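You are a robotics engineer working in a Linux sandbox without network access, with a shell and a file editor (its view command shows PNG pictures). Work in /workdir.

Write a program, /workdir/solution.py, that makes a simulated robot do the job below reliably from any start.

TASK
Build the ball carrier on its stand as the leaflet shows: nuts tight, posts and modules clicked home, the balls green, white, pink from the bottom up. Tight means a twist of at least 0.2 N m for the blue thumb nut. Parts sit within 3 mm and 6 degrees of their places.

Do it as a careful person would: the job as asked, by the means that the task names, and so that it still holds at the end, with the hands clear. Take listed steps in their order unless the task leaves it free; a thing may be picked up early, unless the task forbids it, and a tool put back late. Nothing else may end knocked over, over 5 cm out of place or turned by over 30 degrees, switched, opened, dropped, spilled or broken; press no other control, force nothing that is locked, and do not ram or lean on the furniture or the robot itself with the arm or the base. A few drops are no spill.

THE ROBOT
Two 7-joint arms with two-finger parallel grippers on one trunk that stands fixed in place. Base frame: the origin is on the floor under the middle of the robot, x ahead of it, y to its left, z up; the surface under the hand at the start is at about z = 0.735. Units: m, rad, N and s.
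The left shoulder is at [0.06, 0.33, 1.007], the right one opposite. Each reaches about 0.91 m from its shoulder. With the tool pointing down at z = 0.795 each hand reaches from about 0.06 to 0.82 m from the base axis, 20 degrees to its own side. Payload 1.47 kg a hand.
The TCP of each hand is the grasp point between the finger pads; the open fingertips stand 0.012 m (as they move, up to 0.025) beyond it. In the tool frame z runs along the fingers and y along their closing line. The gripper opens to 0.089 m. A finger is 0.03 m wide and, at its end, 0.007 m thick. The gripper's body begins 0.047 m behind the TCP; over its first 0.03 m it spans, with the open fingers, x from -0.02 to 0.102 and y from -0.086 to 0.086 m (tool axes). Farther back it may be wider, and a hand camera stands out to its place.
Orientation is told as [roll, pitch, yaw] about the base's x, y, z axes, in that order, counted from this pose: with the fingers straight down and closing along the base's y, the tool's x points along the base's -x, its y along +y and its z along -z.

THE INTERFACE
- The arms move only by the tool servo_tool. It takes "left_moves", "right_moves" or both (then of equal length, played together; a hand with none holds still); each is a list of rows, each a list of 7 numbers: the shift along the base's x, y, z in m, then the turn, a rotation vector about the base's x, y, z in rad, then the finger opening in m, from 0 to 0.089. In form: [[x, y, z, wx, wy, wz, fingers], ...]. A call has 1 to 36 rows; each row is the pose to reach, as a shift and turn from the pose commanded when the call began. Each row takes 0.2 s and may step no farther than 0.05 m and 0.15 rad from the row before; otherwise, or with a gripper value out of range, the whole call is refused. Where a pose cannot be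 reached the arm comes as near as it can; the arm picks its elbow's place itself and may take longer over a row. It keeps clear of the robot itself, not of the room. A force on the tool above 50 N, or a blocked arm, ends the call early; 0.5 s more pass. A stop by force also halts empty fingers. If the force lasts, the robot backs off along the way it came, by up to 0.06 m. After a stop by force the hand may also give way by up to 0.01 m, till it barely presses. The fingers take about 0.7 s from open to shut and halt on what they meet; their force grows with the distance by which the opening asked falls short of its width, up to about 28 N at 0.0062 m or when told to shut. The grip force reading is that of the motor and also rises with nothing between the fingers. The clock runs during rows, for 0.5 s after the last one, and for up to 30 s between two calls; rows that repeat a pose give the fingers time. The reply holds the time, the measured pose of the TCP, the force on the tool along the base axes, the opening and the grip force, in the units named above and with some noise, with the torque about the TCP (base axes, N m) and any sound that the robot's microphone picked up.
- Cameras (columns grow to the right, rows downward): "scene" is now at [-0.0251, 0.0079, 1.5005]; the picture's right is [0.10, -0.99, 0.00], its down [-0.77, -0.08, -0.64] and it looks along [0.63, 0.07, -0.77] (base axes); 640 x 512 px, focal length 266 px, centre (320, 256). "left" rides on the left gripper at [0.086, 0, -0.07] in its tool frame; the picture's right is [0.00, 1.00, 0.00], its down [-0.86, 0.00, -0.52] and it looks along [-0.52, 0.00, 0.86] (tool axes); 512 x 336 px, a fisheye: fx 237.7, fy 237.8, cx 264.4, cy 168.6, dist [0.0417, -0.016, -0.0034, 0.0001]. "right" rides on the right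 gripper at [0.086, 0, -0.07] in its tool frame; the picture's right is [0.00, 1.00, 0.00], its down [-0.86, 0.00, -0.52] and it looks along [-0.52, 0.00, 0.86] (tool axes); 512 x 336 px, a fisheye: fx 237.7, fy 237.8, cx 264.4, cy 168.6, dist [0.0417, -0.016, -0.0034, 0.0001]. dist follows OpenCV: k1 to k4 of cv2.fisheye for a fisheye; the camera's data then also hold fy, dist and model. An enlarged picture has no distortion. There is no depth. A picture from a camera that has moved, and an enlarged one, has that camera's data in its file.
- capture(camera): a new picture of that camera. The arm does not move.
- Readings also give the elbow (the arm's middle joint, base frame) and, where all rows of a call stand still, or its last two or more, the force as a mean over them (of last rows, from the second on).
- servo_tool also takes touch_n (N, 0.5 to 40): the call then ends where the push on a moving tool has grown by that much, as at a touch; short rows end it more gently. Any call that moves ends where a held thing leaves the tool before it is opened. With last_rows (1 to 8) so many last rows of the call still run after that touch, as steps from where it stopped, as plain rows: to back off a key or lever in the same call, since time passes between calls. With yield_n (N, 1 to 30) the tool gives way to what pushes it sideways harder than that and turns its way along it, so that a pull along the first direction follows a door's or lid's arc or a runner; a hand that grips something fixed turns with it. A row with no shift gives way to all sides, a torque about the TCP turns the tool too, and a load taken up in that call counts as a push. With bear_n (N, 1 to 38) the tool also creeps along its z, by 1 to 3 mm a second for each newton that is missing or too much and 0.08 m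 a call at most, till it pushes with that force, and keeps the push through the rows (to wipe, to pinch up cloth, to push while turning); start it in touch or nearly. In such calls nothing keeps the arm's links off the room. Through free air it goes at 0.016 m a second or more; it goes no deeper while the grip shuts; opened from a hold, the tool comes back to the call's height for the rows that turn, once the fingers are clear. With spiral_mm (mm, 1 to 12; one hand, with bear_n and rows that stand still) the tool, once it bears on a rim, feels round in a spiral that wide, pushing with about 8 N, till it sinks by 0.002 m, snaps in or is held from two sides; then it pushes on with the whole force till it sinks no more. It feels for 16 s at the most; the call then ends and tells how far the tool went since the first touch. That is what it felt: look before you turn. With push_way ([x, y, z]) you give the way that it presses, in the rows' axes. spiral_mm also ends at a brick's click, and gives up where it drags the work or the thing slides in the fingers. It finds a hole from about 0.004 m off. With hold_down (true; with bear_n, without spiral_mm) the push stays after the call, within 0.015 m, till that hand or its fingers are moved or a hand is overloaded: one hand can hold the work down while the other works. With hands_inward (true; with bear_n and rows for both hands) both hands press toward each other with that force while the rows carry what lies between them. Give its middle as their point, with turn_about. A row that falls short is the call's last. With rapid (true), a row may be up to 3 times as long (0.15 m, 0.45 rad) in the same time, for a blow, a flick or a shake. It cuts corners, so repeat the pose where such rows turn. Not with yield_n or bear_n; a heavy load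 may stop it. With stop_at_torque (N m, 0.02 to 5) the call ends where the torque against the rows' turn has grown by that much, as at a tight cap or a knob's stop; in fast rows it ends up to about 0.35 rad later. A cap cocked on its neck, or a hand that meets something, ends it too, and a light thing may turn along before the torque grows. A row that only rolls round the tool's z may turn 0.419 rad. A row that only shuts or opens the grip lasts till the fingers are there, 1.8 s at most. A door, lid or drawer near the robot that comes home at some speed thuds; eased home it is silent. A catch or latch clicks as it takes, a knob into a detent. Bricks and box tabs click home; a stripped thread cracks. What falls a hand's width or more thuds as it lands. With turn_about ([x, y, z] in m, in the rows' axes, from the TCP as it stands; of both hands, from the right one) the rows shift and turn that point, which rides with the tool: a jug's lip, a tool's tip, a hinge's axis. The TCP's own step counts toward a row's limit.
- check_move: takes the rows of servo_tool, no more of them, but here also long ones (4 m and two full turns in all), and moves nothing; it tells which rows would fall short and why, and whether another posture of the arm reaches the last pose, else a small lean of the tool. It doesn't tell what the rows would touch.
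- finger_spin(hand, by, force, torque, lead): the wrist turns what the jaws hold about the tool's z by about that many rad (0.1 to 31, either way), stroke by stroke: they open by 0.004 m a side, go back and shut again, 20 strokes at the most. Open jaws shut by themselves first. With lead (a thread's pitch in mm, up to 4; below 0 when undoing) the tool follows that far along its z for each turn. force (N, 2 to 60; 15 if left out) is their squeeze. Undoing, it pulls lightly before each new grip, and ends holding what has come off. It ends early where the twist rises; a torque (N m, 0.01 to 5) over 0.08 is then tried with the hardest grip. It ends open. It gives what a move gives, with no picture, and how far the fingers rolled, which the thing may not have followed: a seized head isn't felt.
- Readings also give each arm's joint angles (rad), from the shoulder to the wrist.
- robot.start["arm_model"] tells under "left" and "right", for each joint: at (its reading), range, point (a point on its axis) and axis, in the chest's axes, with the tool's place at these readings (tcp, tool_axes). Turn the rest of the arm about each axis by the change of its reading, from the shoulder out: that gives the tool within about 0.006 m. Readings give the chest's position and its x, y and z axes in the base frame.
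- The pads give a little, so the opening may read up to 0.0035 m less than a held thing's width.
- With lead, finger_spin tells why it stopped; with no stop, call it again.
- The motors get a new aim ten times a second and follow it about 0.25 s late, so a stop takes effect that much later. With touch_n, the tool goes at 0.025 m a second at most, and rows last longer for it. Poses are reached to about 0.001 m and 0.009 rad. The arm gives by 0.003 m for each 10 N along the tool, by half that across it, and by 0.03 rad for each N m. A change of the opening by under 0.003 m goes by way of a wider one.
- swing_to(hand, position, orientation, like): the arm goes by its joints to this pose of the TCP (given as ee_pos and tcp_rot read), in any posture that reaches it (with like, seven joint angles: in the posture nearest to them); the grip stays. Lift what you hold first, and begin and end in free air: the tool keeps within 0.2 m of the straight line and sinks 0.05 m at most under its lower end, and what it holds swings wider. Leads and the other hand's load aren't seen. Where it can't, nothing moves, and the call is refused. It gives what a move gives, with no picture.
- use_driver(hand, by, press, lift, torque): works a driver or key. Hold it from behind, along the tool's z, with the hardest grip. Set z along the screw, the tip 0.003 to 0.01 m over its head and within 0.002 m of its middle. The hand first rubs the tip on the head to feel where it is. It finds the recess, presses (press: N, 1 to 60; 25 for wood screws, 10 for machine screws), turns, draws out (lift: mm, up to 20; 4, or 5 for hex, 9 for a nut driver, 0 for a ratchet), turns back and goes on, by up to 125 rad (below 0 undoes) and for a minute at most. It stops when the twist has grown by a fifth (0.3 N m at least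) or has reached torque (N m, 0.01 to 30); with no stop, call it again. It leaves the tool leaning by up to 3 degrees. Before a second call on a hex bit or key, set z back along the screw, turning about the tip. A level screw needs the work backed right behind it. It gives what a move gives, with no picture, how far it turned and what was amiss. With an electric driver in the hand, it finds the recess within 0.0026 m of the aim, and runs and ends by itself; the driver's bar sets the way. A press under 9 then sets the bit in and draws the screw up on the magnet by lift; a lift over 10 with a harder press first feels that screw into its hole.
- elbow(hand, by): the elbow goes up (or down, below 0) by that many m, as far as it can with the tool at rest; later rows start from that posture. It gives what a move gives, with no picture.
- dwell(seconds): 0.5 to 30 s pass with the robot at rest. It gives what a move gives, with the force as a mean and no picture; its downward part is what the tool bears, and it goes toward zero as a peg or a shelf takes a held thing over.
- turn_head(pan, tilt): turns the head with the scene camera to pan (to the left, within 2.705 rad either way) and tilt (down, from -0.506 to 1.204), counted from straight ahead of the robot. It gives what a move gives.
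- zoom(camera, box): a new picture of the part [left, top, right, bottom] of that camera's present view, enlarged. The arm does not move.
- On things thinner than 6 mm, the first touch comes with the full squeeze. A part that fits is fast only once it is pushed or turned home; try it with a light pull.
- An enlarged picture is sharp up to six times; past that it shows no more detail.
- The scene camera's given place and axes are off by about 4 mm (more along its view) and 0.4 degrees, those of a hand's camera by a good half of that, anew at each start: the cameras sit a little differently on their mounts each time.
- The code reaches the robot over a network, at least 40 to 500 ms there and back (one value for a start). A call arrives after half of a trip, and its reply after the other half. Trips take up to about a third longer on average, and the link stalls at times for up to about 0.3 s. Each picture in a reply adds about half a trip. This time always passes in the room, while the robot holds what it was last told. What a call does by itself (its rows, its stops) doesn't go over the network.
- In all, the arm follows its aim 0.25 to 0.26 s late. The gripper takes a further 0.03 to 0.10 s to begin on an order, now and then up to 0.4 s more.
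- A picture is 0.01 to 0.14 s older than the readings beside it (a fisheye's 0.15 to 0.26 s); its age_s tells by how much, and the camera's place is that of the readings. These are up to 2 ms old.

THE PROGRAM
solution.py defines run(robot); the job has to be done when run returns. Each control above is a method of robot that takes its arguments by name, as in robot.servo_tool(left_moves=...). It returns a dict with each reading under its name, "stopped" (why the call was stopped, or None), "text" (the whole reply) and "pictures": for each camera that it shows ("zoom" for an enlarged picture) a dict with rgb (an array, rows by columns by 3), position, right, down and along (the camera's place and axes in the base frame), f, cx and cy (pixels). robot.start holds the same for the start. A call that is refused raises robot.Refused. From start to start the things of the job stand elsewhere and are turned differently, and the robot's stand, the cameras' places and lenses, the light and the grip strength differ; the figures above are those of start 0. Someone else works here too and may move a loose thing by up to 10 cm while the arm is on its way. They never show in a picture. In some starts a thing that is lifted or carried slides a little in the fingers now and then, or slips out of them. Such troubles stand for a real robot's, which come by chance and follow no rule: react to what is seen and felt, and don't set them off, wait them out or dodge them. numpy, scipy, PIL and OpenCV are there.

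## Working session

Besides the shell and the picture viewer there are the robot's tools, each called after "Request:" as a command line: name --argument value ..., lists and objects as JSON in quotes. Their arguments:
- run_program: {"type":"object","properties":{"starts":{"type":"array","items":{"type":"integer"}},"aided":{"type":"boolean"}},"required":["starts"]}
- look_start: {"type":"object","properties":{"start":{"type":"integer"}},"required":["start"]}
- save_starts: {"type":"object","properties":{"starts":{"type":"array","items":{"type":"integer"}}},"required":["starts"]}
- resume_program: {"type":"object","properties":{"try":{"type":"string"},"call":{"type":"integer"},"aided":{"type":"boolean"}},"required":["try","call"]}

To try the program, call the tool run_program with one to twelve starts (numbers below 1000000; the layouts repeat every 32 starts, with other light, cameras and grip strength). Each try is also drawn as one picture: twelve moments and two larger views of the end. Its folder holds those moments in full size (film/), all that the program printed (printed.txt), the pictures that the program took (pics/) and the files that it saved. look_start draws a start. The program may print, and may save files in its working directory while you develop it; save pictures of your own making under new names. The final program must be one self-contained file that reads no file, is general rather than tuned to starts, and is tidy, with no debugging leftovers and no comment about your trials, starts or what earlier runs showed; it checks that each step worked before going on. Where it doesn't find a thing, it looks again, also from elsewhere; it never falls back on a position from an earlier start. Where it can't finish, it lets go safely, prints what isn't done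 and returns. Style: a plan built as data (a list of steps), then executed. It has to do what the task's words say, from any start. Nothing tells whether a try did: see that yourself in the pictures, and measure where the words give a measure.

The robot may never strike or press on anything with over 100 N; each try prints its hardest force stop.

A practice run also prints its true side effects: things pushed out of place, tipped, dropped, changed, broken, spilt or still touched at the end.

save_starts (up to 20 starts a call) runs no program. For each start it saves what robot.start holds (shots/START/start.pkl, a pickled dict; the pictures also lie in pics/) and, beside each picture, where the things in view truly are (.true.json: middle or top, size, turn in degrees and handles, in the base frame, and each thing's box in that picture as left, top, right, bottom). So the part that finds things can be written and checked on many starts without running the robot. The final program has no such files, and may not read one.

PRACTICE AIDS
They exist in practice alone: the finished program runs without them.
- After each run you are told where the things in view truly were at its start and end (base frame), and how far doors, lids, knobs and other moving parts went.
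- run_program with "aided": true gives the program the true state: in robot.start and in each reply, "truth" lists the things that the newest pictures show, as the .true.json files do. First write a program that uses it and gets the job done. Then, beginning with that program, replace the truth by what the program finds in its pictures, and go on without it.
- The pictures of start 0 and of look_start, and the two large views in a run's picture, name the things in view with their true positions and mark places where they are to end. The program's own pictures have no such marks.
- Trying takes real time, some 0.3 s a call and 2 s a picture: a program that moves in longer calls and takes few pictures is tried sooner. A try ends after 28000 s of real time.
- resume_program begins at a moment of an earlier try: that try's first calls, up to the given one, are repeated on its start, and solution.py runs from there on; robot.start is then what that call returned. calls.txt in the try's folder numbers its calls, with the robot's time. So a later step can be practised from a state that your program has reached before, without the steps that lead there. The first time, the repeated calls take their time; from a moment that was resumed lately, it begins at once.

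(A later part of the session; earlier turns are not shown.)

View /tmp/m.png

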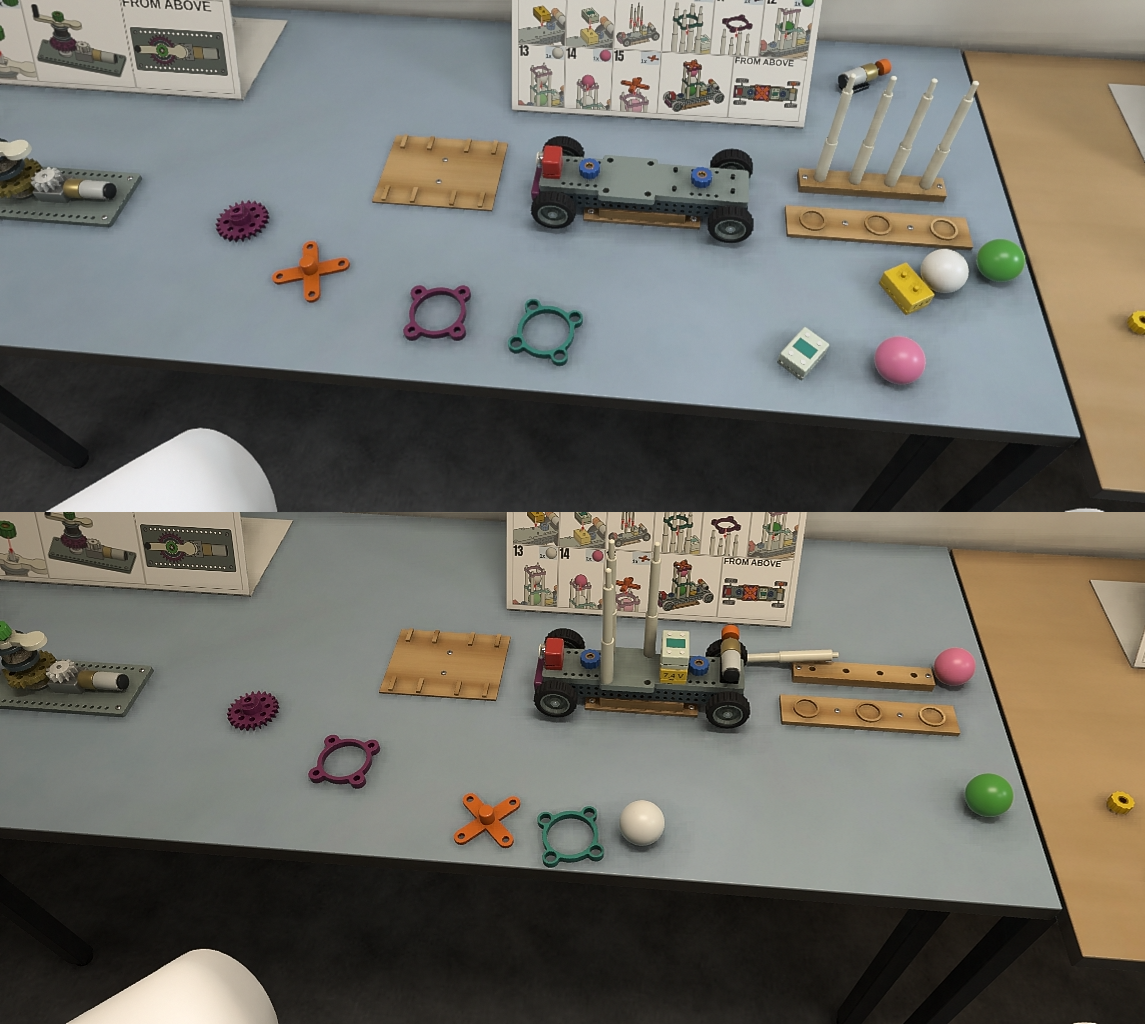

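```bash
cd /workdir; cat src/50_world.py
```

```text
# ------------------------------------------------------- world and planning

LOOK_BACK = 0.07        # how far before a grasp the hand stops to look
LIFT = 0.03             # how far a part goes straight up before it travels
LET_GO = 0.007          # how much the jaws open to leave a part
MARGIN = 0.018          # what a travelling hand keeps from everything
SKIM = 0.003            # how high a part goes while it is drawn out from under another
CRUISE_Z = 0.825        # no empty hand travels lower
# The cost of each later grip of a part, where that is more than usual.
RANK_COST = {**dict.fromkeys(("post", *BALLS), 2.5), **dict.fromkeys(FRAMES, 6)}
HEIGHT_COST = 25        # how much longer a load's way counts for each metre that it could fall
CHEAP = 0.1             # costs that differ by less count as the same


class Trouble(Exception):
    """A move went wrong; it can be tried again after a fresh look round."""


@dataclass(eq=False)
class Thing:
    name: str
    frame: np.ndarray
    state: str = "loose"        # or "fixed", "held", "lost", "built"
    examined: bool = False      # it was lost, and has been measured from several sides
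    step: object = None         # of the plan, in which it was built in

    @property
    def shape(self):
        return SHAPES[self.name]

    @property
    def middle(self):
        return apply(self.frame, self.shape.middle)

    @property
    def skin(self):
        return apply(self.frame, self.shape.skin)

    @property
    def astray(self):
        """Whether it has fallen over, or onto something."""
        return self.examined and (tilt_of(self.frame) > 0.04 or lowest(self.shape, self.frame) > 2.5 * MM)


class World:
    """What is known to stand on the bench."""

    def __init__(self):
        self.things = []

    def named(self, name, state=None):
        return [thing for thing in self.things if thing.name == name and state in (None, thing.state)]

    def one(self, name):
        return self.named(name)[0]

    def standing(self, *left_out):
        return [thing for thing in self.things if thing.state not in ("held", "lost") and thing not in left_out]

    def others(self, *left_out):
        return [(thing.shape, thing.frame) for thing in self.standing(*left_out)]

    def cloud(self, *left_out):
        return np.vstack([np.zeros((0, 3))] + [thing.skin for thing in self.standing(*left_out)])

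    def vacant(self, name, frame, itself=None):
        """Whether a thing of that name could be at that pose without being, or being in, another."""
        body, middle = apply(frame, SHAPES[name].skin[::5]), apply(frame, SHAPES[name].middle)
        return all(other.shape.gap(other.frame, body, MM) > -6 * MM
                   and (other.name != name or length(other.middle - middle) > 0.015) for other in self.standing(itself))

    def built(self, step):
        """The part that stands on the carrier for a step of the plan, or None."""
        return next((thing for thing in self.things if thing.state == "built" and thing.step is step), None)

    def sockets(self):
        """The poses of posts in their holder."""
        return [self.one("post holder").frame @ pose([x * MM, 0, 0.015]) for x in HOLDER_X]


@dataclass(eq=False)
class Grasp:
    tool: np.ndarray        # in the part's frame
    width: float
    kind: tuple             # grasps of one kind differ only by a symmetry of the part
    cost: float             # for a poor hold


def holds(name, grip, yaw, roll):
    """Ways to close on a grip: lean, the tool's axes, how far aside and how deep in mm, and a cost.

    A part that may fall over can also be taken from all round, and with the corner of a pad.
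    """
    level = tool_axes(np.radians(yaw)) @ turn(np.radians([roll, 0, 0]))
    for lean in (0, -10, 10, -20, 20, -30, 30, -42, 42, -52, 52):
        axes = level @ turn(np.radians([0, lean, 0]))
        slope, steep = abs(axes[2, 0]), -axes[2, 2]
        too_low = grip.floor - (grip.middle[2] - grip.depth * steep - FINGER_HALF * slope)
        aside = np.clip(too_low / slope, 0, grip.play) if lean else 0
        depth = grip.depth - max(0, too_low - aside * slope) / steep
        if depth > 0:
            yield lean, axes, round(aside * np.sign(axes[2, 0]), 2), round(depth, 2), 0
    for lean in range(-170, 190, 10) if name in RESTS and not roll else ():
        axes = level @ turn(np.radians([0, lean, 0]))
        for depth, side in product((9, 6.5, 4.8, 3), (0, -1, 1)):
            yield lean, axes, side * (FINGER_HALF - depth), depth, 3 + (9 - depth) ** 2 / 9 + 0.5 * abs(side)


@lru_cache(maxsize=None)
def grasps_of(name):
    """All the ways to take a part."""
    result = []
    for rank, grip in enumerate(GRIPS[name]):
        tip = tip_reach(grip.width * MM) / MM
        for yaw, roll in product(grip.yaws, grip.rolls):
            plain = yaw % (360 // FOLDS[name]) if name in FOLDS else 0
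            family, middle = (rank, plain, roll * (name != "wheelset")), turn(UP * np.radians(yaw - plain)) @ grip.middle
            for lean, axes, aside, depth, cost in holds(name, grip, yaw, roll):
                result.append(Grasp(pose((middle + axes @ [aside, 0, depth - tip]) * MM, rotation=axes),
                                    grip.width * MM, (rank,) if name in BALLS else (*family, lean, aside, depth),
                                    RANK_COST.get(name, 0.4) * rank + cost))
    return result


def slant_cost(tools):
    """A cost for how far tools are from pointing down."""
    lean, roll = np.moveaxis(np.degrees(np.arcsin(np.clip(tools[..., 2, :2], -1, 1))), -1, 0)
    return np.where(tools[..., 2, 2] < -0.45, (lean / 16) ** 2 + (roll / 22) ** 2, np.inf)


def lowest(shape, frame):
    """How high above the bench a shape begins."""
    return (shape.skin @ frame[2, :3]).min() + frame[2, 3] - TABLE_Z


def clearance(arm, tool, opening, cloud, load=None, enough=0.02):
    """How far the hand, the forearm and a load (its shape and pose in the hand) keep from a cloud."""
    gap = min(enough, apply(tool, HAND_BODY.hull)[:, 2].min() - TABLE_Z)
    gap = hand_shape(round(opening / MM)).gap(tool, cloud, gap)
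    if load and gap > 0:
        gap = load[0].gap(tool @ load[1], cloud, min(gap, lowest(load[0], tool @ load[1])))
    posture = arm.posture(tool)
    tall = cloud[cloud[:, 2] > posture.wrist[2] - 0.09] - posture.wrist
    forearm = unit(posture.elbow - posture.wrist)
    beside = tall - np.clip(tall @ forearm, 0, FOREARM)[:, None] * forearm
    return min(gap, length(beside).min(initial=1) - FOREARM_RADIUS)


def around(cloud, point):
    """The part of a cloud that a hand working at the point could meet."""
    return cloud[length(cloud[:, :2] - point[:2]) < 0.15 + 1.5 * (cloud[:, 2] - TABLE_Z)]


def strain(arm, tools):
    """A cost for how near the arm comes to its limits at these poses; infinite beyond them."""
    postures = [arm.posture(tool) for tool in tools]
    other_arm = min(length((point - arm.shoulder * [1, -1, 1])[:2]) for point in (tools[0][:3, 3], postures[0].wrist))
    if other_arm < 0.27 or not all(posture.workable() for posture in postures):
        return np.inf
    failures = sum(length(tools[0][:3, 3] - tool[:3, 3]) < 0.03 and length(turn_between(tools[0], tool)) < 0.4
                   for tool in arm.shunned)
    return 2 * failures + max(max(0, 1 - posture.slack / 0.035) ** 2 * 3 + max(0, abs(posture.roll - np.pi) - 2.3) * 2
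                              + max(0, 0.45 - posture.bend) * 5 for posture in postures)


def crowding(gap):
    return (max(0, 6 * MM - gap) / (2.5 * MM)) ** 2


def blindness(tool, point, cloud):
    """A cost for what stands in the hand camera's line of sight to a point."""
    line = apply(tool, CAMERA[:3, 3]) - point
    tall = cloud[cloud[:, 2] > point[2] + 0.04] - point
    beside = tall - np.clip(tall @ line / (line @ line), 0, 1)[:, None] * line
    return 1 - length(beside).min(initial=0.012) / 0.012


def jaws_fit(grasp, tool, cloud):
    """Whether the closed fingers stay off the bench and off all other things."""
    jaws = jaws_shape(round(grasp.width / MM) + 1)
    return apply(tool, jaws.hull)[:, 2].min() > TABLE_Z + 0.5 * MM and jaws.gap(tool, cloud, MM) > 0.3 * MM


def headroom_cost(arm, tool, opening, cloud):
    """A cost for what keeps a hand from coming straight down to a pose."""
    rises = [rise for rise in (0.04, 0.09, 0.14, 0.19) if tool[2, 3] + rise < cloud[:, 2].max(initial=0) + 0.03]
    return 4 * any(clearance(arm, raised(arm, tool, tool[2, 3] + rise), opening, cloud, enough=6 * MM) < 5 * MM
                   for rise in rises)


def way_out(thing, cloud):
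    """The level shift that best frees a thing from what overhangs it, with a cost for that and for any rubbing."""
    def cost(shift):
        stations = [shift + UP * LIFT / 2, shift + UP * LIFT] + [shift * part + UP * SKIM for part in (0.5, 1) if shift.any()]
        rubbing = sum(np.maximum(0, -thing.shape.gaps(moved(thing.frame, at), cloud, 0)).sum() for at in stations)
        return 6 * np.tanh(rubbing / (0.02 if thing.examined else 0.004)) + shift.any() + 20 * length(shift)

    shifts = [np.zeros(3)]
    if cost(shifts[0]) > 1:
        shifts += [turn(UP * yaw)[:, 0] * far for far in (0.012, 0.025, 0.045) for yaw in np.arange(8) * np.pi / 4]
    return min(((shift, cost(shift)) for shift in shifts), key=lambda way: way[1])


def pick_cost(arm, thing, grasp, cloud, shift):
    """The cost of taking a thing in that way and out by that shift, and the opening with which to come down on it."""
    tool = thing.frame @ grasp.tool
    looking, lifted = backed(tool, LOOK_BACK), moved(tool, shift + UP * LIFT)
    cost = strain(arm, [tool, looking, lifted]) if jaws_fit(grasp, tool, cloud) else np.inf
    if cost == np.inf or hand_shape(round(grasp.width / MM) + 3).gap(tool, thing.skin, MM) < 0:
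        return np.inf, None
    if shift.any() and not jaws_fit(grasp, moved(tool, shift + UP * SKIM), cloud):
        return np.inf, None
    cost += blindness(looking, thing.middle if thing.examined else thing.frame[:3, 3], cloud)
    if thing.name == "post":
        cost += 4 * max(0, 1 - length(apply(inverse(thing.frame) @ looking, CAMERA[:3, 3])[:2]) / 0.045)
    best = np.inf, None
    for spare in (14 * MM, 8 * MM):
        opening = min(grasp.width + spare, OPEN)
        if clearance(arm, tool, opening, cloud, enough=2 * MM) > 1.2 * MM:
            gap = min(clearance(arm, at, opening, cloud, enough=6 * MM)
                      for at in (backed(tool, 5 * MM), backed(tool, 0.03), looking, lifted))
            if gap > 1.5 * MM:
                best = min(best, (cost + crowding(min(gap, (opening - grasp.width) / 2)), opening))
            if gap >= 6 * MM:
                break
    if best[1] is None:
        return best
    return best[0] + max(headroom_cost(arm, at, best[1], cloud) for at in (looking, lifted)), best[1]


def place_cost(arm, grasp, berth, cloud):
    """The cost of bringing a part, held in that way, down to a berth."""
    tool = berth.frame @ grasp.tool
    hover = moved(tool, UP * berth.hover)
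    if berth.spun and length(backed(grasp.tool, 0.1)[:2, 3]) + length(grasp.tool[:2, 3]) > MM:
        return np.inf
    cost = strain(arm, [tool, hover, backed(tool, LOOK_BACK)]) if jaws_fit(grasp, tool, cloud) else np.inf
    opening = min(grasp.width + LET_GO, OPEN)
    if cost == np.inf or clearance(arm, tool, opening, cloud, enough=MM) < 0.5 * MM:
        return np.inf
    poses = [moved(tool, UP * 5 * MM), hover, backed(tool, 0.025), backed(tool, LOOK_BACK)]
    poses += [moved(poses[0], rotation_vector=UP * yaw) for yaw in np.arange(1, 8 * berth.spun) * np.pi / 4]
    gap = min(clearance(arm, at, opening, cloud, enough=6 * MM) for at in poses)
    if gap < MM:
        return np.inf
    return (cost + crowding(gap) + 2.5 * blindness(hover, berth.frame[:3, 3], cloud)
            + headroom_cost(arm, hover, opening, cloud))


@dataclass
class Berth:
    """Where a part is let go, and from how far above it comes down."""
    frame: np.ndarray
    hover: float = 0.03
    spun: bool = False


@dataclass
class Move:
    arm: Arm
    thing: Thing
    pick: Grasp
    opening: float
    place: Grasp
    cost: float


@dataclass
class Touch:
    """The closed fingertips on a part's top, and how far they draw it along."""
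    arm: Arm
    thing: Thing
    tool: np.ndarray
    shift: np.ndarray
    cost: float


class Picker:
    """The ways for these arms to take one thing out of a cloud, each worked out when first needed."""

    def __init__(self, arms, thing, cloud):
        self.arms, self.thing, self.cloud = arms, thing, cloud
        self.round_thing = around(cloud, thing.middle)
        self.grasps = grasps_of(thing.name)
        self.tools = np.array([grasp.tool for grasp in self.grasps])
        self.shift, freeing = way_out(thing, self.round_thing)
        self.plain_costs = freeing + slant_cost(thing.frame @ self.tools) + [grasp.cost for grasp in self.grasps]
        self.picks = {}

    def best(self, berth=None, bound=np.inf):
        """The cheapest move under a bound that takes the thing and, if a berth is given, brings it there."""
        best, twins, places = None, {}, {}
        for grasp, slant in zip(self.grasps, slant_cost(berth.frame @ self.tools)) if berth else ():
            if slant < bound:
                twins.setdefault(grasp.kind, []).append((slant, grasp))
        least = {kind: min(slant for slant, _ in each) for kind, each in twins.items()}
        floors = self.plain_costs + [least.get(grasp.kind, np.inf) if berth else 0 for grasp in self.grasps]
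        for index, arm in product(np.argsort(floors, kind="stable"), self.arms):
            pick, plain = self.grasps[index], self.plain_costs[index]
            if floors[index] >= bound - CHEAP:
                break
            if plain + places.get((arm, pick.kind), [0])[0] >= bound - CHEAP:
                continue
            if (arm, pick) not in self.picks:
                self.picks[arm, pick] = pick_cost(arm, self.thing, pick, self.round_thing, self.shift)
            cost, opening = self.picks[arm, pick]
            if floors[index] + cost < bound:
                if (arm, pick.kind) not in places:
                    places[arm, pick.kind] = self.best_place(arm, twins[pick.kind], berth) if berth else (0, pick)
                total = plain + cost + places[arm, pick.kind][0]
                if total < bound:
                    place = places[arm, pick.kind][1] if berth else pick
                    best, bound = Move(arm, self.thing, pick, opening, place, total), total
        return best

    def best_place(self, arm, twins, berth):
        best, cloud = (np.inf, None), around(self.cloud, berth.frame[:3, 3])
        for slant, grasp in sorted(twins, key=lambda twin: twin[0]):
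            if slant < best[0] - CHEAP:
                best = min(best, (slant + place_cost(arm, grasp, berth, cloud), grasp), key=lambda one: one[0])
        return best


def raised(arm, tool, height):
    """The tool lifted to at least that height, and drawn in as far as the arm's reach asks for."""
    tool = moved(tool, UP * max(0, height - tool[2, 3]))
    inward = unit((arm.shoulder - tool[:3, 3]) * [1, 1, 0])
    for _ in range(30):
        if arm.posture(tool).slack > 0.005:
            break
        tool = moved(tool, 0.01 * inward)
    return tool


def route(arm, start, goal, roll, opening, cloud, load=None):
    """Poses that lead from start to goal, clear of the cloud and no higher than need be; or None.

    A load goes round things rather than high over them, but never out beyond all of them.
    """
    line = [start] + arm.sweep(start, goal, roll)
    ends = {0: start, len(line) - 1: goal}
    floor = max(end[2, 3] + LIFT - lowest(load[0], end @ load[1]) for end in (start, goal)) if load else CRUISE_Z
    heights = sorted({start[2, 3], goal[2, 3], *(floor + PACE * np.arange(-4, (1.3 - floor) / PACE))})
    across, lanes = PACE * unit(np.cross(UP, goal[:3, 3] - start[:3, 3])), 4 if load else 0
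    inmost = np.min([cloud.min(0, initial=np.inf) + 0.06, start[:3, 3], goal[:3, 3]], 0)[:2] - MM
    first, last = ((place, 0, heights.index(end[2, 3])) for place, end in ends.items())
    turning = 0.15 * length(turn_between(*line[:2]))

    @lru_cache(maxsize=None)
    def point(place, lane, level):
        return np.array([*line[place][:2, 3], heights[level]]) + across * lane

    @lru_cache(maxsize=None)
    def nearby(place):
        return near(cloud, line[place][:3, 3], 0.36)

    @lru_cache(maxsize=None)
    def station(place, lane, level):
        tool = moved(line[place], point(place, lane, level) - line[place][:3, 3])
        if (place, lane, level) not in (first, last):
            tool = raised(arm, tool, 0)
            too_low = heights[level] < min(floor, ends[place][2, 3] if place in ends and not lane else floor)
            if too_low or lane and any(tool[:2, 3] < inmost) or not arm.posture(tool).workable(0, -1):
                return tool, -np.inf
        return tool, clearance(arm, tool, opening, nearby(place), load, MARGIN)

    def stride(one, other):
        return length(point(*one) - point(*other)) + turning * abs(one[0] - other[0])

    def exposure(stop):
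        return HEIGHT_COST * max(0, heights[stop[2]] - floor) if load else 0

    def passable(one, other):
        needed = min(0.6 * MARGIN, stride(one, other) / 2 + MM)
        for end in (first, last):
            if one[:2] == other[:2] == end[:2]:
                needed = min(station(*end)[1] - 2 * MM, 4 * MM)
        return min(station(*one)[1], station(*other)[1]) >= needed

    queue, visited = [(0, 0, [first, first])], set()
    while queue:
        _, cost, path = heappop(queue)
        stop = path[-1]
        if stop in visited or not passable(*path[-2:]):
            continue
        if stop == last:
            return [station(*each)[0] for each in path[2:]]
        visited.add(stop)
        dread = 30 * (1 - station(*stop)[1] / MARGIN) + exposure(stop)
        for ahead, aside, rise in product((0, 1), (-1, 0, 1), (-1, 0, 1)):
            place, lane, level = onward = stop[0] + ahead, stop[1] + aside, stop[2] + rise
            if onward not in visited and place < len(line) and abs(lane) <= lanes and 0 <= level < len(heights):
                total = cost + stride(stop, onward) * (1 + dread)
                climb = abs(exposure(last) ** 2 - exposure(onward) ** 2) / (2 * HEIGHT_COST)
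                heappush(queue, (total + 1.5 * stride(onward, last) + climb, total, path + [onward]))
    return None
```

```bash
cd /workdir; sed -n 1,183p src/20_parts.py; sed -n 120,232p src/40_arm.py
```

```text
# ------------------------------------------------------------------- parts
# Measures are in mm. Each frame has its origin under the part's middle; on the
# carrier, x runs from the bumper to the tail.

BOTH = (-1, 1)
SQUARE = [(x, y) for y in (26, -26) for x in (-26, 26)]      # the rack's posts, the far ones first
RACK_X = -20
STUDS_X = (-70, 70)
AXLES_X = (-110, 110)
HOLDER_X = (-69, -23, 23, 69)
BALLS = ("green ball", "white ball", "pink ball")
FRAMES = ("teal frame", "purple frame")
ROLLING = ("wheelset", "post", *BALLS)


def ring_frame(colour, hole):
    return Shape([rod(colour, (0, 0, 5), 64.4, 10, bore=55)]
                 + [rod(colour, (x, y, 5), 18.5, 10, bore=hole) for x, y in SQUARE])


def ball(colour):
    return Shape([rod(colour, (0, 0, 26), 52, 52, rim=26)])


def module_marks(x, y, sockets):
    """The seam above a module's base plate, and the two sockets under it."""
    return ([block("shade", (side * x / 2, 0, 7.6), (0.8, y - 6, 0), degrees=(0, side * 90, 0)) for side in BOTH]
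            + [block("shade", (0, side * y / 2, 7.6), (x - 6, 0.8, 0), degrees=(-side * 90, 0, 0)) for side in BOTH]
            + [rod("shade", (0, side * sockets, 0), 6.4, 0, "-z") for side in BOTH])


def post(x=0, z=0):
    return [rod("", (x, 0, z - 4.5), 8, 10), rod("cream", (x, 0, z + 35), 15.6, 70),
            rod("cream", (x, 0, z + 111), 12.1, 82), rod("cream", (x, 0, z + 163.5), 7.4, 23, rim=1.5)]


SHAPES = {
    "chassis": Shape(
        [block("purple", (-136, 0, 11), (12, 54, 17), 2, 2), block("dark", (0, 0, 2), (164, 38, 4)),
         rod("not dark", (30.5, 0, 4), 13, 0)]
        + [block("dark", (0, side * 23, 12), (260, 8, 24)) for side in BOTH]
        + [rod("dark", (x, 0, 11), 14, 22) for x in STUDS_X]
        + [rod("not dark", (x, 0, 33.8), 7.8, 23.6, rim=0.8) for x in STUDS_X], 3.5),
    "wheelset": Shape(
        [rod("cream", (0, 0, 27.5), 14, 34, "y"), rod("", (0, 0, 27.5), 6, 116, "y")]
        + [rod("dark", (0, side * 48, 27.5), diameter, width, "y")
           for side in BOTH for diameter, width in ((55.6, 12), (51, 18.4))], 3),
    "deck": Shape(
        [block("grey", (0, 0, 5), (260, 54, 10), 4), block("grey", (RACK_X, 0, 5), (70, 70, 10), 4),
         block("", (0, 0, 1), (264, 50, 2))]        # hides the foot of each end, which lies in shade
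        + [rod("dark", (x, side * 20, 10), 5.5, 0)
           for x in (-100, -90, -80, -70, -60, 60, 70, 80, 90) for side in BOTH]
        + [rod("dark", (RACK_X + x, y, 10), 9, 0) for x, y in SQUARE]
        + [rod("dark", (x, 0, 10), 9.3, 0) for x in STUDS_X]
        + [rod("dark", (x, side * y, 12.1), 6, 8.2, rim=1.5)
           for x, y in ((-116, 8), (38, 16), (110, 12)) for side in BOTH], 3.5),
    "nut": Shape([rod("blue", (0, 0, 8.8), 26.2, 9.2, rim=0.3), rod("", (0, 0, 2.1), 15, 4.2),
                  rod("brass", (0, 0, 13.7), 12.15, 0), rod("not blue", (0, 0, 0), 8.8, 0, "-z")], 1.2),
    "headlamp": Shape([block("red", (0, 0, 18.8), (21.8, 29.7, 22.4), 2, 2), block("red", (0, 0, 3.8), (21.8, 29.7, 7.6), 1, 1),
                       rod("not red", (-14, 0, 18.9), 20.7, 6, "x"), rod("", (-18, 0, 18.9), 17.4, 2, "x")]
                      + module_marks(21.8, 29.7, 8), 1.6),
    "motor": Shape(
        [rod("white", (0, -7.3, 22.2), 23.8, 31.4, "y"), rod("brass", (0, 18.2, 22.2), 24.6, 19.6, "y"),
         rod("orange", (0, 47.3, 22.2), 23, 13.6, "y", rim=0.5), rod("", (0, 34, 22.2), 4, 14, "y"),
         rod("dark", (0, -25.3, 22.2), 20, 4.6, "y"), block("dark", (0, 0, 3.8), (23, 39, 7.6), 1, 1),
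         block("", (0, 0, 10), (17, 35, 7))], 2),
    "battery": Shape([block("yellow", (0, 0, 12), (34, 52, 24), 1.5, 1.5)]
                     + [rod("yellow", (0, side * 12, 25), 6, 10, rim=2) for side in BOTH] + module_marks(34, 52, 16), 2),
    "receiver": Shape([block("pale", (0, 0, 11), (34, 48, 22), 1.5, 1.5),
                       block("teal", (0, 0, 22), (24, 16, 0))] + module_marks(34, 48, 12), 2),
    "post": Shape(post(), 2),
    "teal frame": ring_frame("teal", 13.4),
    "purple frame": ring_frame("purple", 8.2),
    "green ball": ball("green"),
    "white ball": ball("white"),
    "pink ball": ball("pink"),
    "cross": Shape([rod("orange", (0, 0, 12), 17.7, 24, rim=2)]
                   + [rod("orange", (x, y, 3), 17.6, 6, bore=8.3) for x, y in SQUARE]
                   + [block("orange", (0, 0, 3), (65, 17.6, 6), degrees=UP * side * 45) for side in BOTH]),
    "stand": Shape([block("wood", (0, 0, 2), (151, 64.4, 4)), block("wood", (0, 0, 11), (110, 57.6, 22)),
                    rod("not wood", (-30, 0, 26.4), 6.6, 8.8, rim=1),
                    rod("not wood", (30, 0, 26.4), 13.2, 8.8, rim=1)]
                   + [rod("not wood", (a * 67, b * 20.2, 5), 7.1, 0) for a in BOTH for b in BOTH], 3),
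    "post holder": Shape([block("wood", (0, 0, 7.5), (189.6, 32.3, 15))], 3),
    "ball tray": Shape([block("wood", (0, 0, 2), (230, 46, 4))]
                       + [rod("wood", (x, 0, 6), 34, 4, bore=27) for x in (-82, 0, 82)], 4),
    "wheel tray": Shape([block("wood", (0, 0, 2), (159.7, 123.7, 4))]
                        + [block("wood", (x, side * 50, 6), (5, 22, 4))
                           for x in (-63, -25, 25, 63) for side in BOTH], 4),
    "gear": Shape([rod("purple", (0, 0, 5), 62, 10), rod("purple", (0, 0, 13), 22, 26)], 3),
    "leaflet": Shape([block("white", (76, 0, 131), (2, 420, 300), degrees=(0, 30, 0)),
                      block("", (103, 0, 116), (60, 418, 298), degrees=(0, 30, 0))], 8),
}

SHAPES["full post holder"] = Shape(
    SHAPES["post holder"].solids + [solid for x in HOLDER_X for solid in post(x, 15)], 4)
LENS = solid_skin(rod("", (-16, 0, 18.9), 19, 4, "x"), 1.5 * MM)      # of the headlamp
LOOKS = {"post holder": "full post holder"}      # things that are best known by what they hold

# How often a thing looks the same in a full turn; 0 for one that is round.
FOLDS = {"chassis": 1, "deck": 1, "headlamp": 1, "motor": 1, "stand": 1, "leaflet": 1,
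         "wheelset": 2, "battery": 2, "receiver": 2, "post holder": 2, "full post holder": 2,
         "ball tray": 2, "wheel tray": 2, "teal frame": 4, "purple frame": 4, "cross": 4}


# How a part that has fallen may lie, as turns from upright in degrees; the others stay upright.
UPRIGHT, FLIPPED, ON_SIDE, ON_END = (0, 0, 0), (180, 0, 0), (0, 90, 0), (90, 0, 0)
RESTS = {
    "nut": (UPRIGHT, ON_SIDE, FLIPPED),
    "headlamp": (UPRIGHT, ON_SIDE, (0, -90, 0), ON_END, (-90, 0, 0), FLIPPED),
    "motor": (UPRIGHT, ON_SIDE, (0, -90, 0)),
    "battery": (UPRIGHT, ON_SIDE, ON_END, FLIPPED),
    "receiver": (UPRIGHT, ON_SIDE, ON_END, FLIPPED),
    "post": (ON_SIDE,),
    "cross": (UPRIGHT, (37, -37, 0), (146, 0, 0), FLIPPED),      # from the second it drops upright by itself
}
# How it may lean on something else, or stand on edge.
PROPS = {
    "post": [(0, angle, 0) for angle in (40, 70, 110, 140)],
    **dict.fromkeys(("motor", "headlamp"), [(angle, 0, 0) for angle in (-65, -35, 35, 65)]),
    **dict.fromkeys(("nut", "battery", "receiver", "wheelset", *FRAMES), [(35, 0, 0), (65, 0, 0)]),
    "deck": [(0, -20, 0), (0, 20, 0)],
    "chassis": [(0, -20, 0), (0, 20, 0), (-90, 0, 0), (90, 0, 0)],
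}


@lru_cache(maxsize=None)
def resting(name, rest):
    """The pose of a thing that lies in that way with its middle over the origin."""
    shape, axes = SHAPES[name], turn(np.radians(rest))
    return pose([*-(axes @ shape.middle)[:2], -(shape.skin @ axes[2]).min()], rotation=axes)


def straightened(name, frame):
    """The plainest of the poses at which a thing looks as it does at this one."""
    middle = SHAPES[name].middle
    if name in BALLS:
        return pose(apply(frame, middle) - middle)
    if name == "wheelset":
        return turned(frame, middle, frame[:3, 1] * np.arctan2(frame[2, 0], frame[2, 2]))
    if name in FRAMES and frame[2, 2] < 0:
        return turned(frame, middle, frame[:3, 0] * np.pi)
    if name not in FOLDS:
        return turned(frame, middle, frame[:3, 2] * np.arctan2(-frame[2, 1], -frame[2, 0]))
    return frame


def folds_of(name, frame):
    """How often a thing at that pose looks the same in a full turn about the vertical."""
    return FOLDS.get(name, 0) if abs(frame[2, 2]) > 0.9 else 1


@dataclass(frozen=True)
class Grip:
    """Where the jaws take a part; measures are in mm in its frame, angles in degrees."""
    middle: tuple           # of the contact; it goes round with the part's symmetry
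    width: float
    depth: float            # of the fingertips beyond the middle
    floor: float            # no corner of a finger goes lower
    yaws: tuple             # of the tool; at 0 the jaws close along y
    rolls: tuple = (0,)     # about an axis round which the contact is the same
    play: float = 9         # how far the jaws may be off the middle, sideways


ALONG_Y, ALONG_X, SLANTWISE, ANY_WAY = (0, 180), (90, 270), (45, 135, 225, 315), tuple(range(0, 360, 15))
GRIPS = {
    "chassis": [Grip((x, 0, 14), 54, depth, 3, ALONG_Y) for depth in (10, 3) for x in (-5, -25, 15)],
    "wheelset": [Grip((0, 0, 27.5), 14, 5.5, 14, ALONG_X, (0, -15, 15, -30, 30, -45, 45))],
    "deck": [Grip((x, 0, 6.5), width, 5, 1.3, ALONG_Y) for x, width in ((-1, 70), (-22, 70), (35, 54))],
    "nut": [Grip((0, 0, 7.4), 26, 4.4, 2.5, ANY_WAY)],
    "headlamp": [Grip((0, 0, 18), 29.7, 12, 4, ALONG_Y), Grip((-4.05, 0, 18), 29.9, 10, 4, ALONG_X)],
    "motor": [Grip((0, 3, 22), 24, 10, 10, ALONG_X)]
    + [Grip((0, y, 22), 24, 4.5, 12, ALONG_X, (0, -14, 14, -28, 28)) for y in (3, -14, 20, 38)]
    + [Grip((0, 13.25, 22.2), 81.7, 7, 5, ALONG_Y)],
    "battery": [Grip((0, 0, 14), 52, 10, 3, ALONG_Y), Grip((0, 0, 14), 34, 10, 3, ALONG_X)],
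    "receiver": [Grip((0, 0, 13), 48, 9, 3, ALONG_Y), Grip((0, 0, 13), 34, 9, 3, ALONG_X)],
    "post": [Grip((0, 0, z), width, 20, 0, ANY_WAY) for z, width in ((136, 12), (95, 12), (52, 15.6))],
    "cross": [Grip((0, 0, 16), 17.7, 8, 7.5, ANY_WAY)]
    + [Grip((side * 20, side * 20, 3), 17.6, 2, 7.5, SLANTWISE) for side in BOTH],
    **{name: [Grip((0, 0, 6.5), 64.4, 5, 1.3, ALONG_Y + ALONG_X, play=1)]
       + [Grip((side * 33.5, side * 33.5, 6.5), 18.5, 5, 1.3, SLANTWISE, play=0) for side in BOTH] for name in FRAMES},
    **{name: [Grip((0, 0, 26), 52, depth, 3, ANY_WAY, (0, -18, 18)) for depth in (8, 4)] for name in BALLS},
}
            wrist = tool[:3, 3] - WRIST_BACK * axis + WRIST_ASIDE * aside
            span = length(self.shoulder - wrist)
            inward = (self.shoulder - wrist) / span
            upward = unit(UP - inward * inward[2])
            rise = np.arccos(np.clip((span ** 2 + FOREARM ** 2 - UPPER_ARM ** 2) / (2 * span * FOREARM), -1, 1))
            forearm = inward * np.cos(rise + FOREARM_KINK) + upward * np.sin(rise + FOREARM_KINK)
        elbow = wrist + FOREARM * (inward * np.cos(rise) + upward * np.sin(rise))
        bend = np.arccos(np.clip(-forearm @ axis, -1, 1))
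        if np.cross(forearm, axis) @ np.cross(inward, upward) > 0:
            bend = -bend
        roll = np.arctan2(aside @ tool[:3, 1], aside @ tool[:3, 0]) % (2 * np.pi)
        return Posture(elbow, wrist, UPPER_ARM + FOREARM - span, bend, roll)

    def sweep(self, start, end, roll=None):
        """Poses from start (left out) to end that turn the wrist the way its end stops allow."""
        (yaw0, lean0), (yaw1, lean1) = yaw_and_lean(start), yaw_and_lean(end)
        roll = self.posture(start).roll if roll is None else roll
        expected = (self.posture(end).roll - roll + self.bearing(end[:3, 3]) - self.bearing(start[:3, 3]))
        twist = expected + wrap(yaw1 - yaw0 - expected)
        shift = end[:3, 3] - start[:3, 3]
        count = int(max(length(shift) / PACE, (abs(twist) + length(lean1 - lean0)) / 0.13)) + 1
        return [pose(start[:3, 3] + shift * t, rotation=tool_axes(yaw0 + twist * t, lean0 + (lean1 - lean0) * t))
                for t in np.arange(1, count + 1) / count]

    @property
    def roll(self):
        return np.pi + self.sign * self.reading("joint angles")[6]

    @property
    def twisted(self):
        """Whether the elbow has wandered far to the side."""
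        return abs(self.reading("joint angles")[2]) > 1.0

    def follow(self, poses, still=0, **options):
        """Lead the tool through the poses. Gives None, or why it stopped short."""
        poses = list(poses) + [poses[-1]] * still
        while poses:
            rows, line = [], [self.aim]
            for target in poses[:36]:
                twist = turn_between(self.aim, target)
                if rows and length(twist) > 2.9:
                    break
                rows.append([*map(float, target[:3, 3] - self.aim[:3, 3]), *map(float, twist), self.opening])
                line.append(target)
            reply = self.link.call("servo_tool", **{f"{self.side}_moves": rows}, **options)
            trouble = reply["stopped"] or ("out of reach" if "out of reach" in reply["text"] else None)
            self.aim = self.tool if trouble or "bear_n" in options else line[-1]
            if "lies on the row's line" in reply["text"]:
                self.aim = min((at for start, end in zip(line, line[1:]) for at in [start, *glide(start, end, 0.5 * MM)]),
                               key=lambda at: length(at[:3, 3] - self.aim[:3, 3]))
            if trouble:
                return trouble
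            poses = poses[len(rows):]
        return None

    def slide(self, target, step=0.03, still=0, **options):
        return self.follow(glide(self.aim, target, step), still, **options)

    def swing(self, tool):
        """Go by the joints to a pose in free air, with the elbow up. Tells whether that worked."""
        posture = self.posture(tool)
        like = [-self.sign * self.bearing(posture.wrist), 0, 0, 1.7, 0, 1.4, self.sign * (posture.roll - np.pi)]
        angles = Rotation.from_matrix(tool[:3, :3] @ POINTING_DOWN).as_euler("xyz")
        try:
            self.link.call("swing_to", hand=self.side, position=tool[:3, 3].tolist(),
                           orientation=angles.tolist(), like=[float(angle) for angle in like])
        except self.link.robot.Refused as refusal:
            log("refused", refusal)
            return False
        there = length(self.tool[:3, 3] - tool[:3, 3]) < 2.5 * MM and length(turn_between(self.tool, tool)) < 0.015
        self.aim = tool if there else self.tool
        return there

    def set_fingers(self, opening, rows=1):
        self.opening = float(np.clip(opening, 0.0, OPEN))
        return self.follow([self.aim] * rows)

    def look(self, points, border=8):
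        """An enlarged view of the points through this arm's camera."""
        camera = self.tool @ CAMERA
        lens = dict(self.lens, position=camera[:3, 3], right=camera[:3, 0], down=camera[:3, 1], along=camera[:3, 2])
        pixels = View(lens, bench=self.bench).project(points)
        view = View(self.link.zoom(self.side, pixels, border, self.lens), self.mount, self.bench)
        view.jaws = [(jaws_shape(round(self.width / MM)), self.tool), (PALM, self.tool)]
        return view


class Link:
    """The robot's controls, with the newest readings and a count of the clicks."""

    def __init__(self, robot):
        self.robot = robot
        self.readings = robot.start
        self.clicks = 0         # snaps heard, less the pops of joints that came apart again

    def call(self, control, **arguments):
        reply = getattr(self.robot, control)(**arguments)
        if "left_ee_pos" in reply:
            self.readings = reply
        for line in reply["text"].splitlines():
            if line.startswith("heard:"):
                self.clicks += line.count("snap") - line.count("pop")
        return reply

    def zoom(self, camera, pixels, border, lens):
        """An enlarged picture of the box round these pixels."""
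        size = np.array(lens["rgb"].shape[1::-1])
        middle = np.clip((pixels.min(0) + pixels.max(0)) / 2, 24, size - 24)
        half = np.maximum((pixels.max(0) - pixels.min(0)) / 2 + border, 40)
        box = [*np.maximum(middle - half, 0), *np.minimum(middle + half, size)]
        return self.call("zoom", camera=camera, box=[int(v) for v in box])["pictures"]["zoom"]
```

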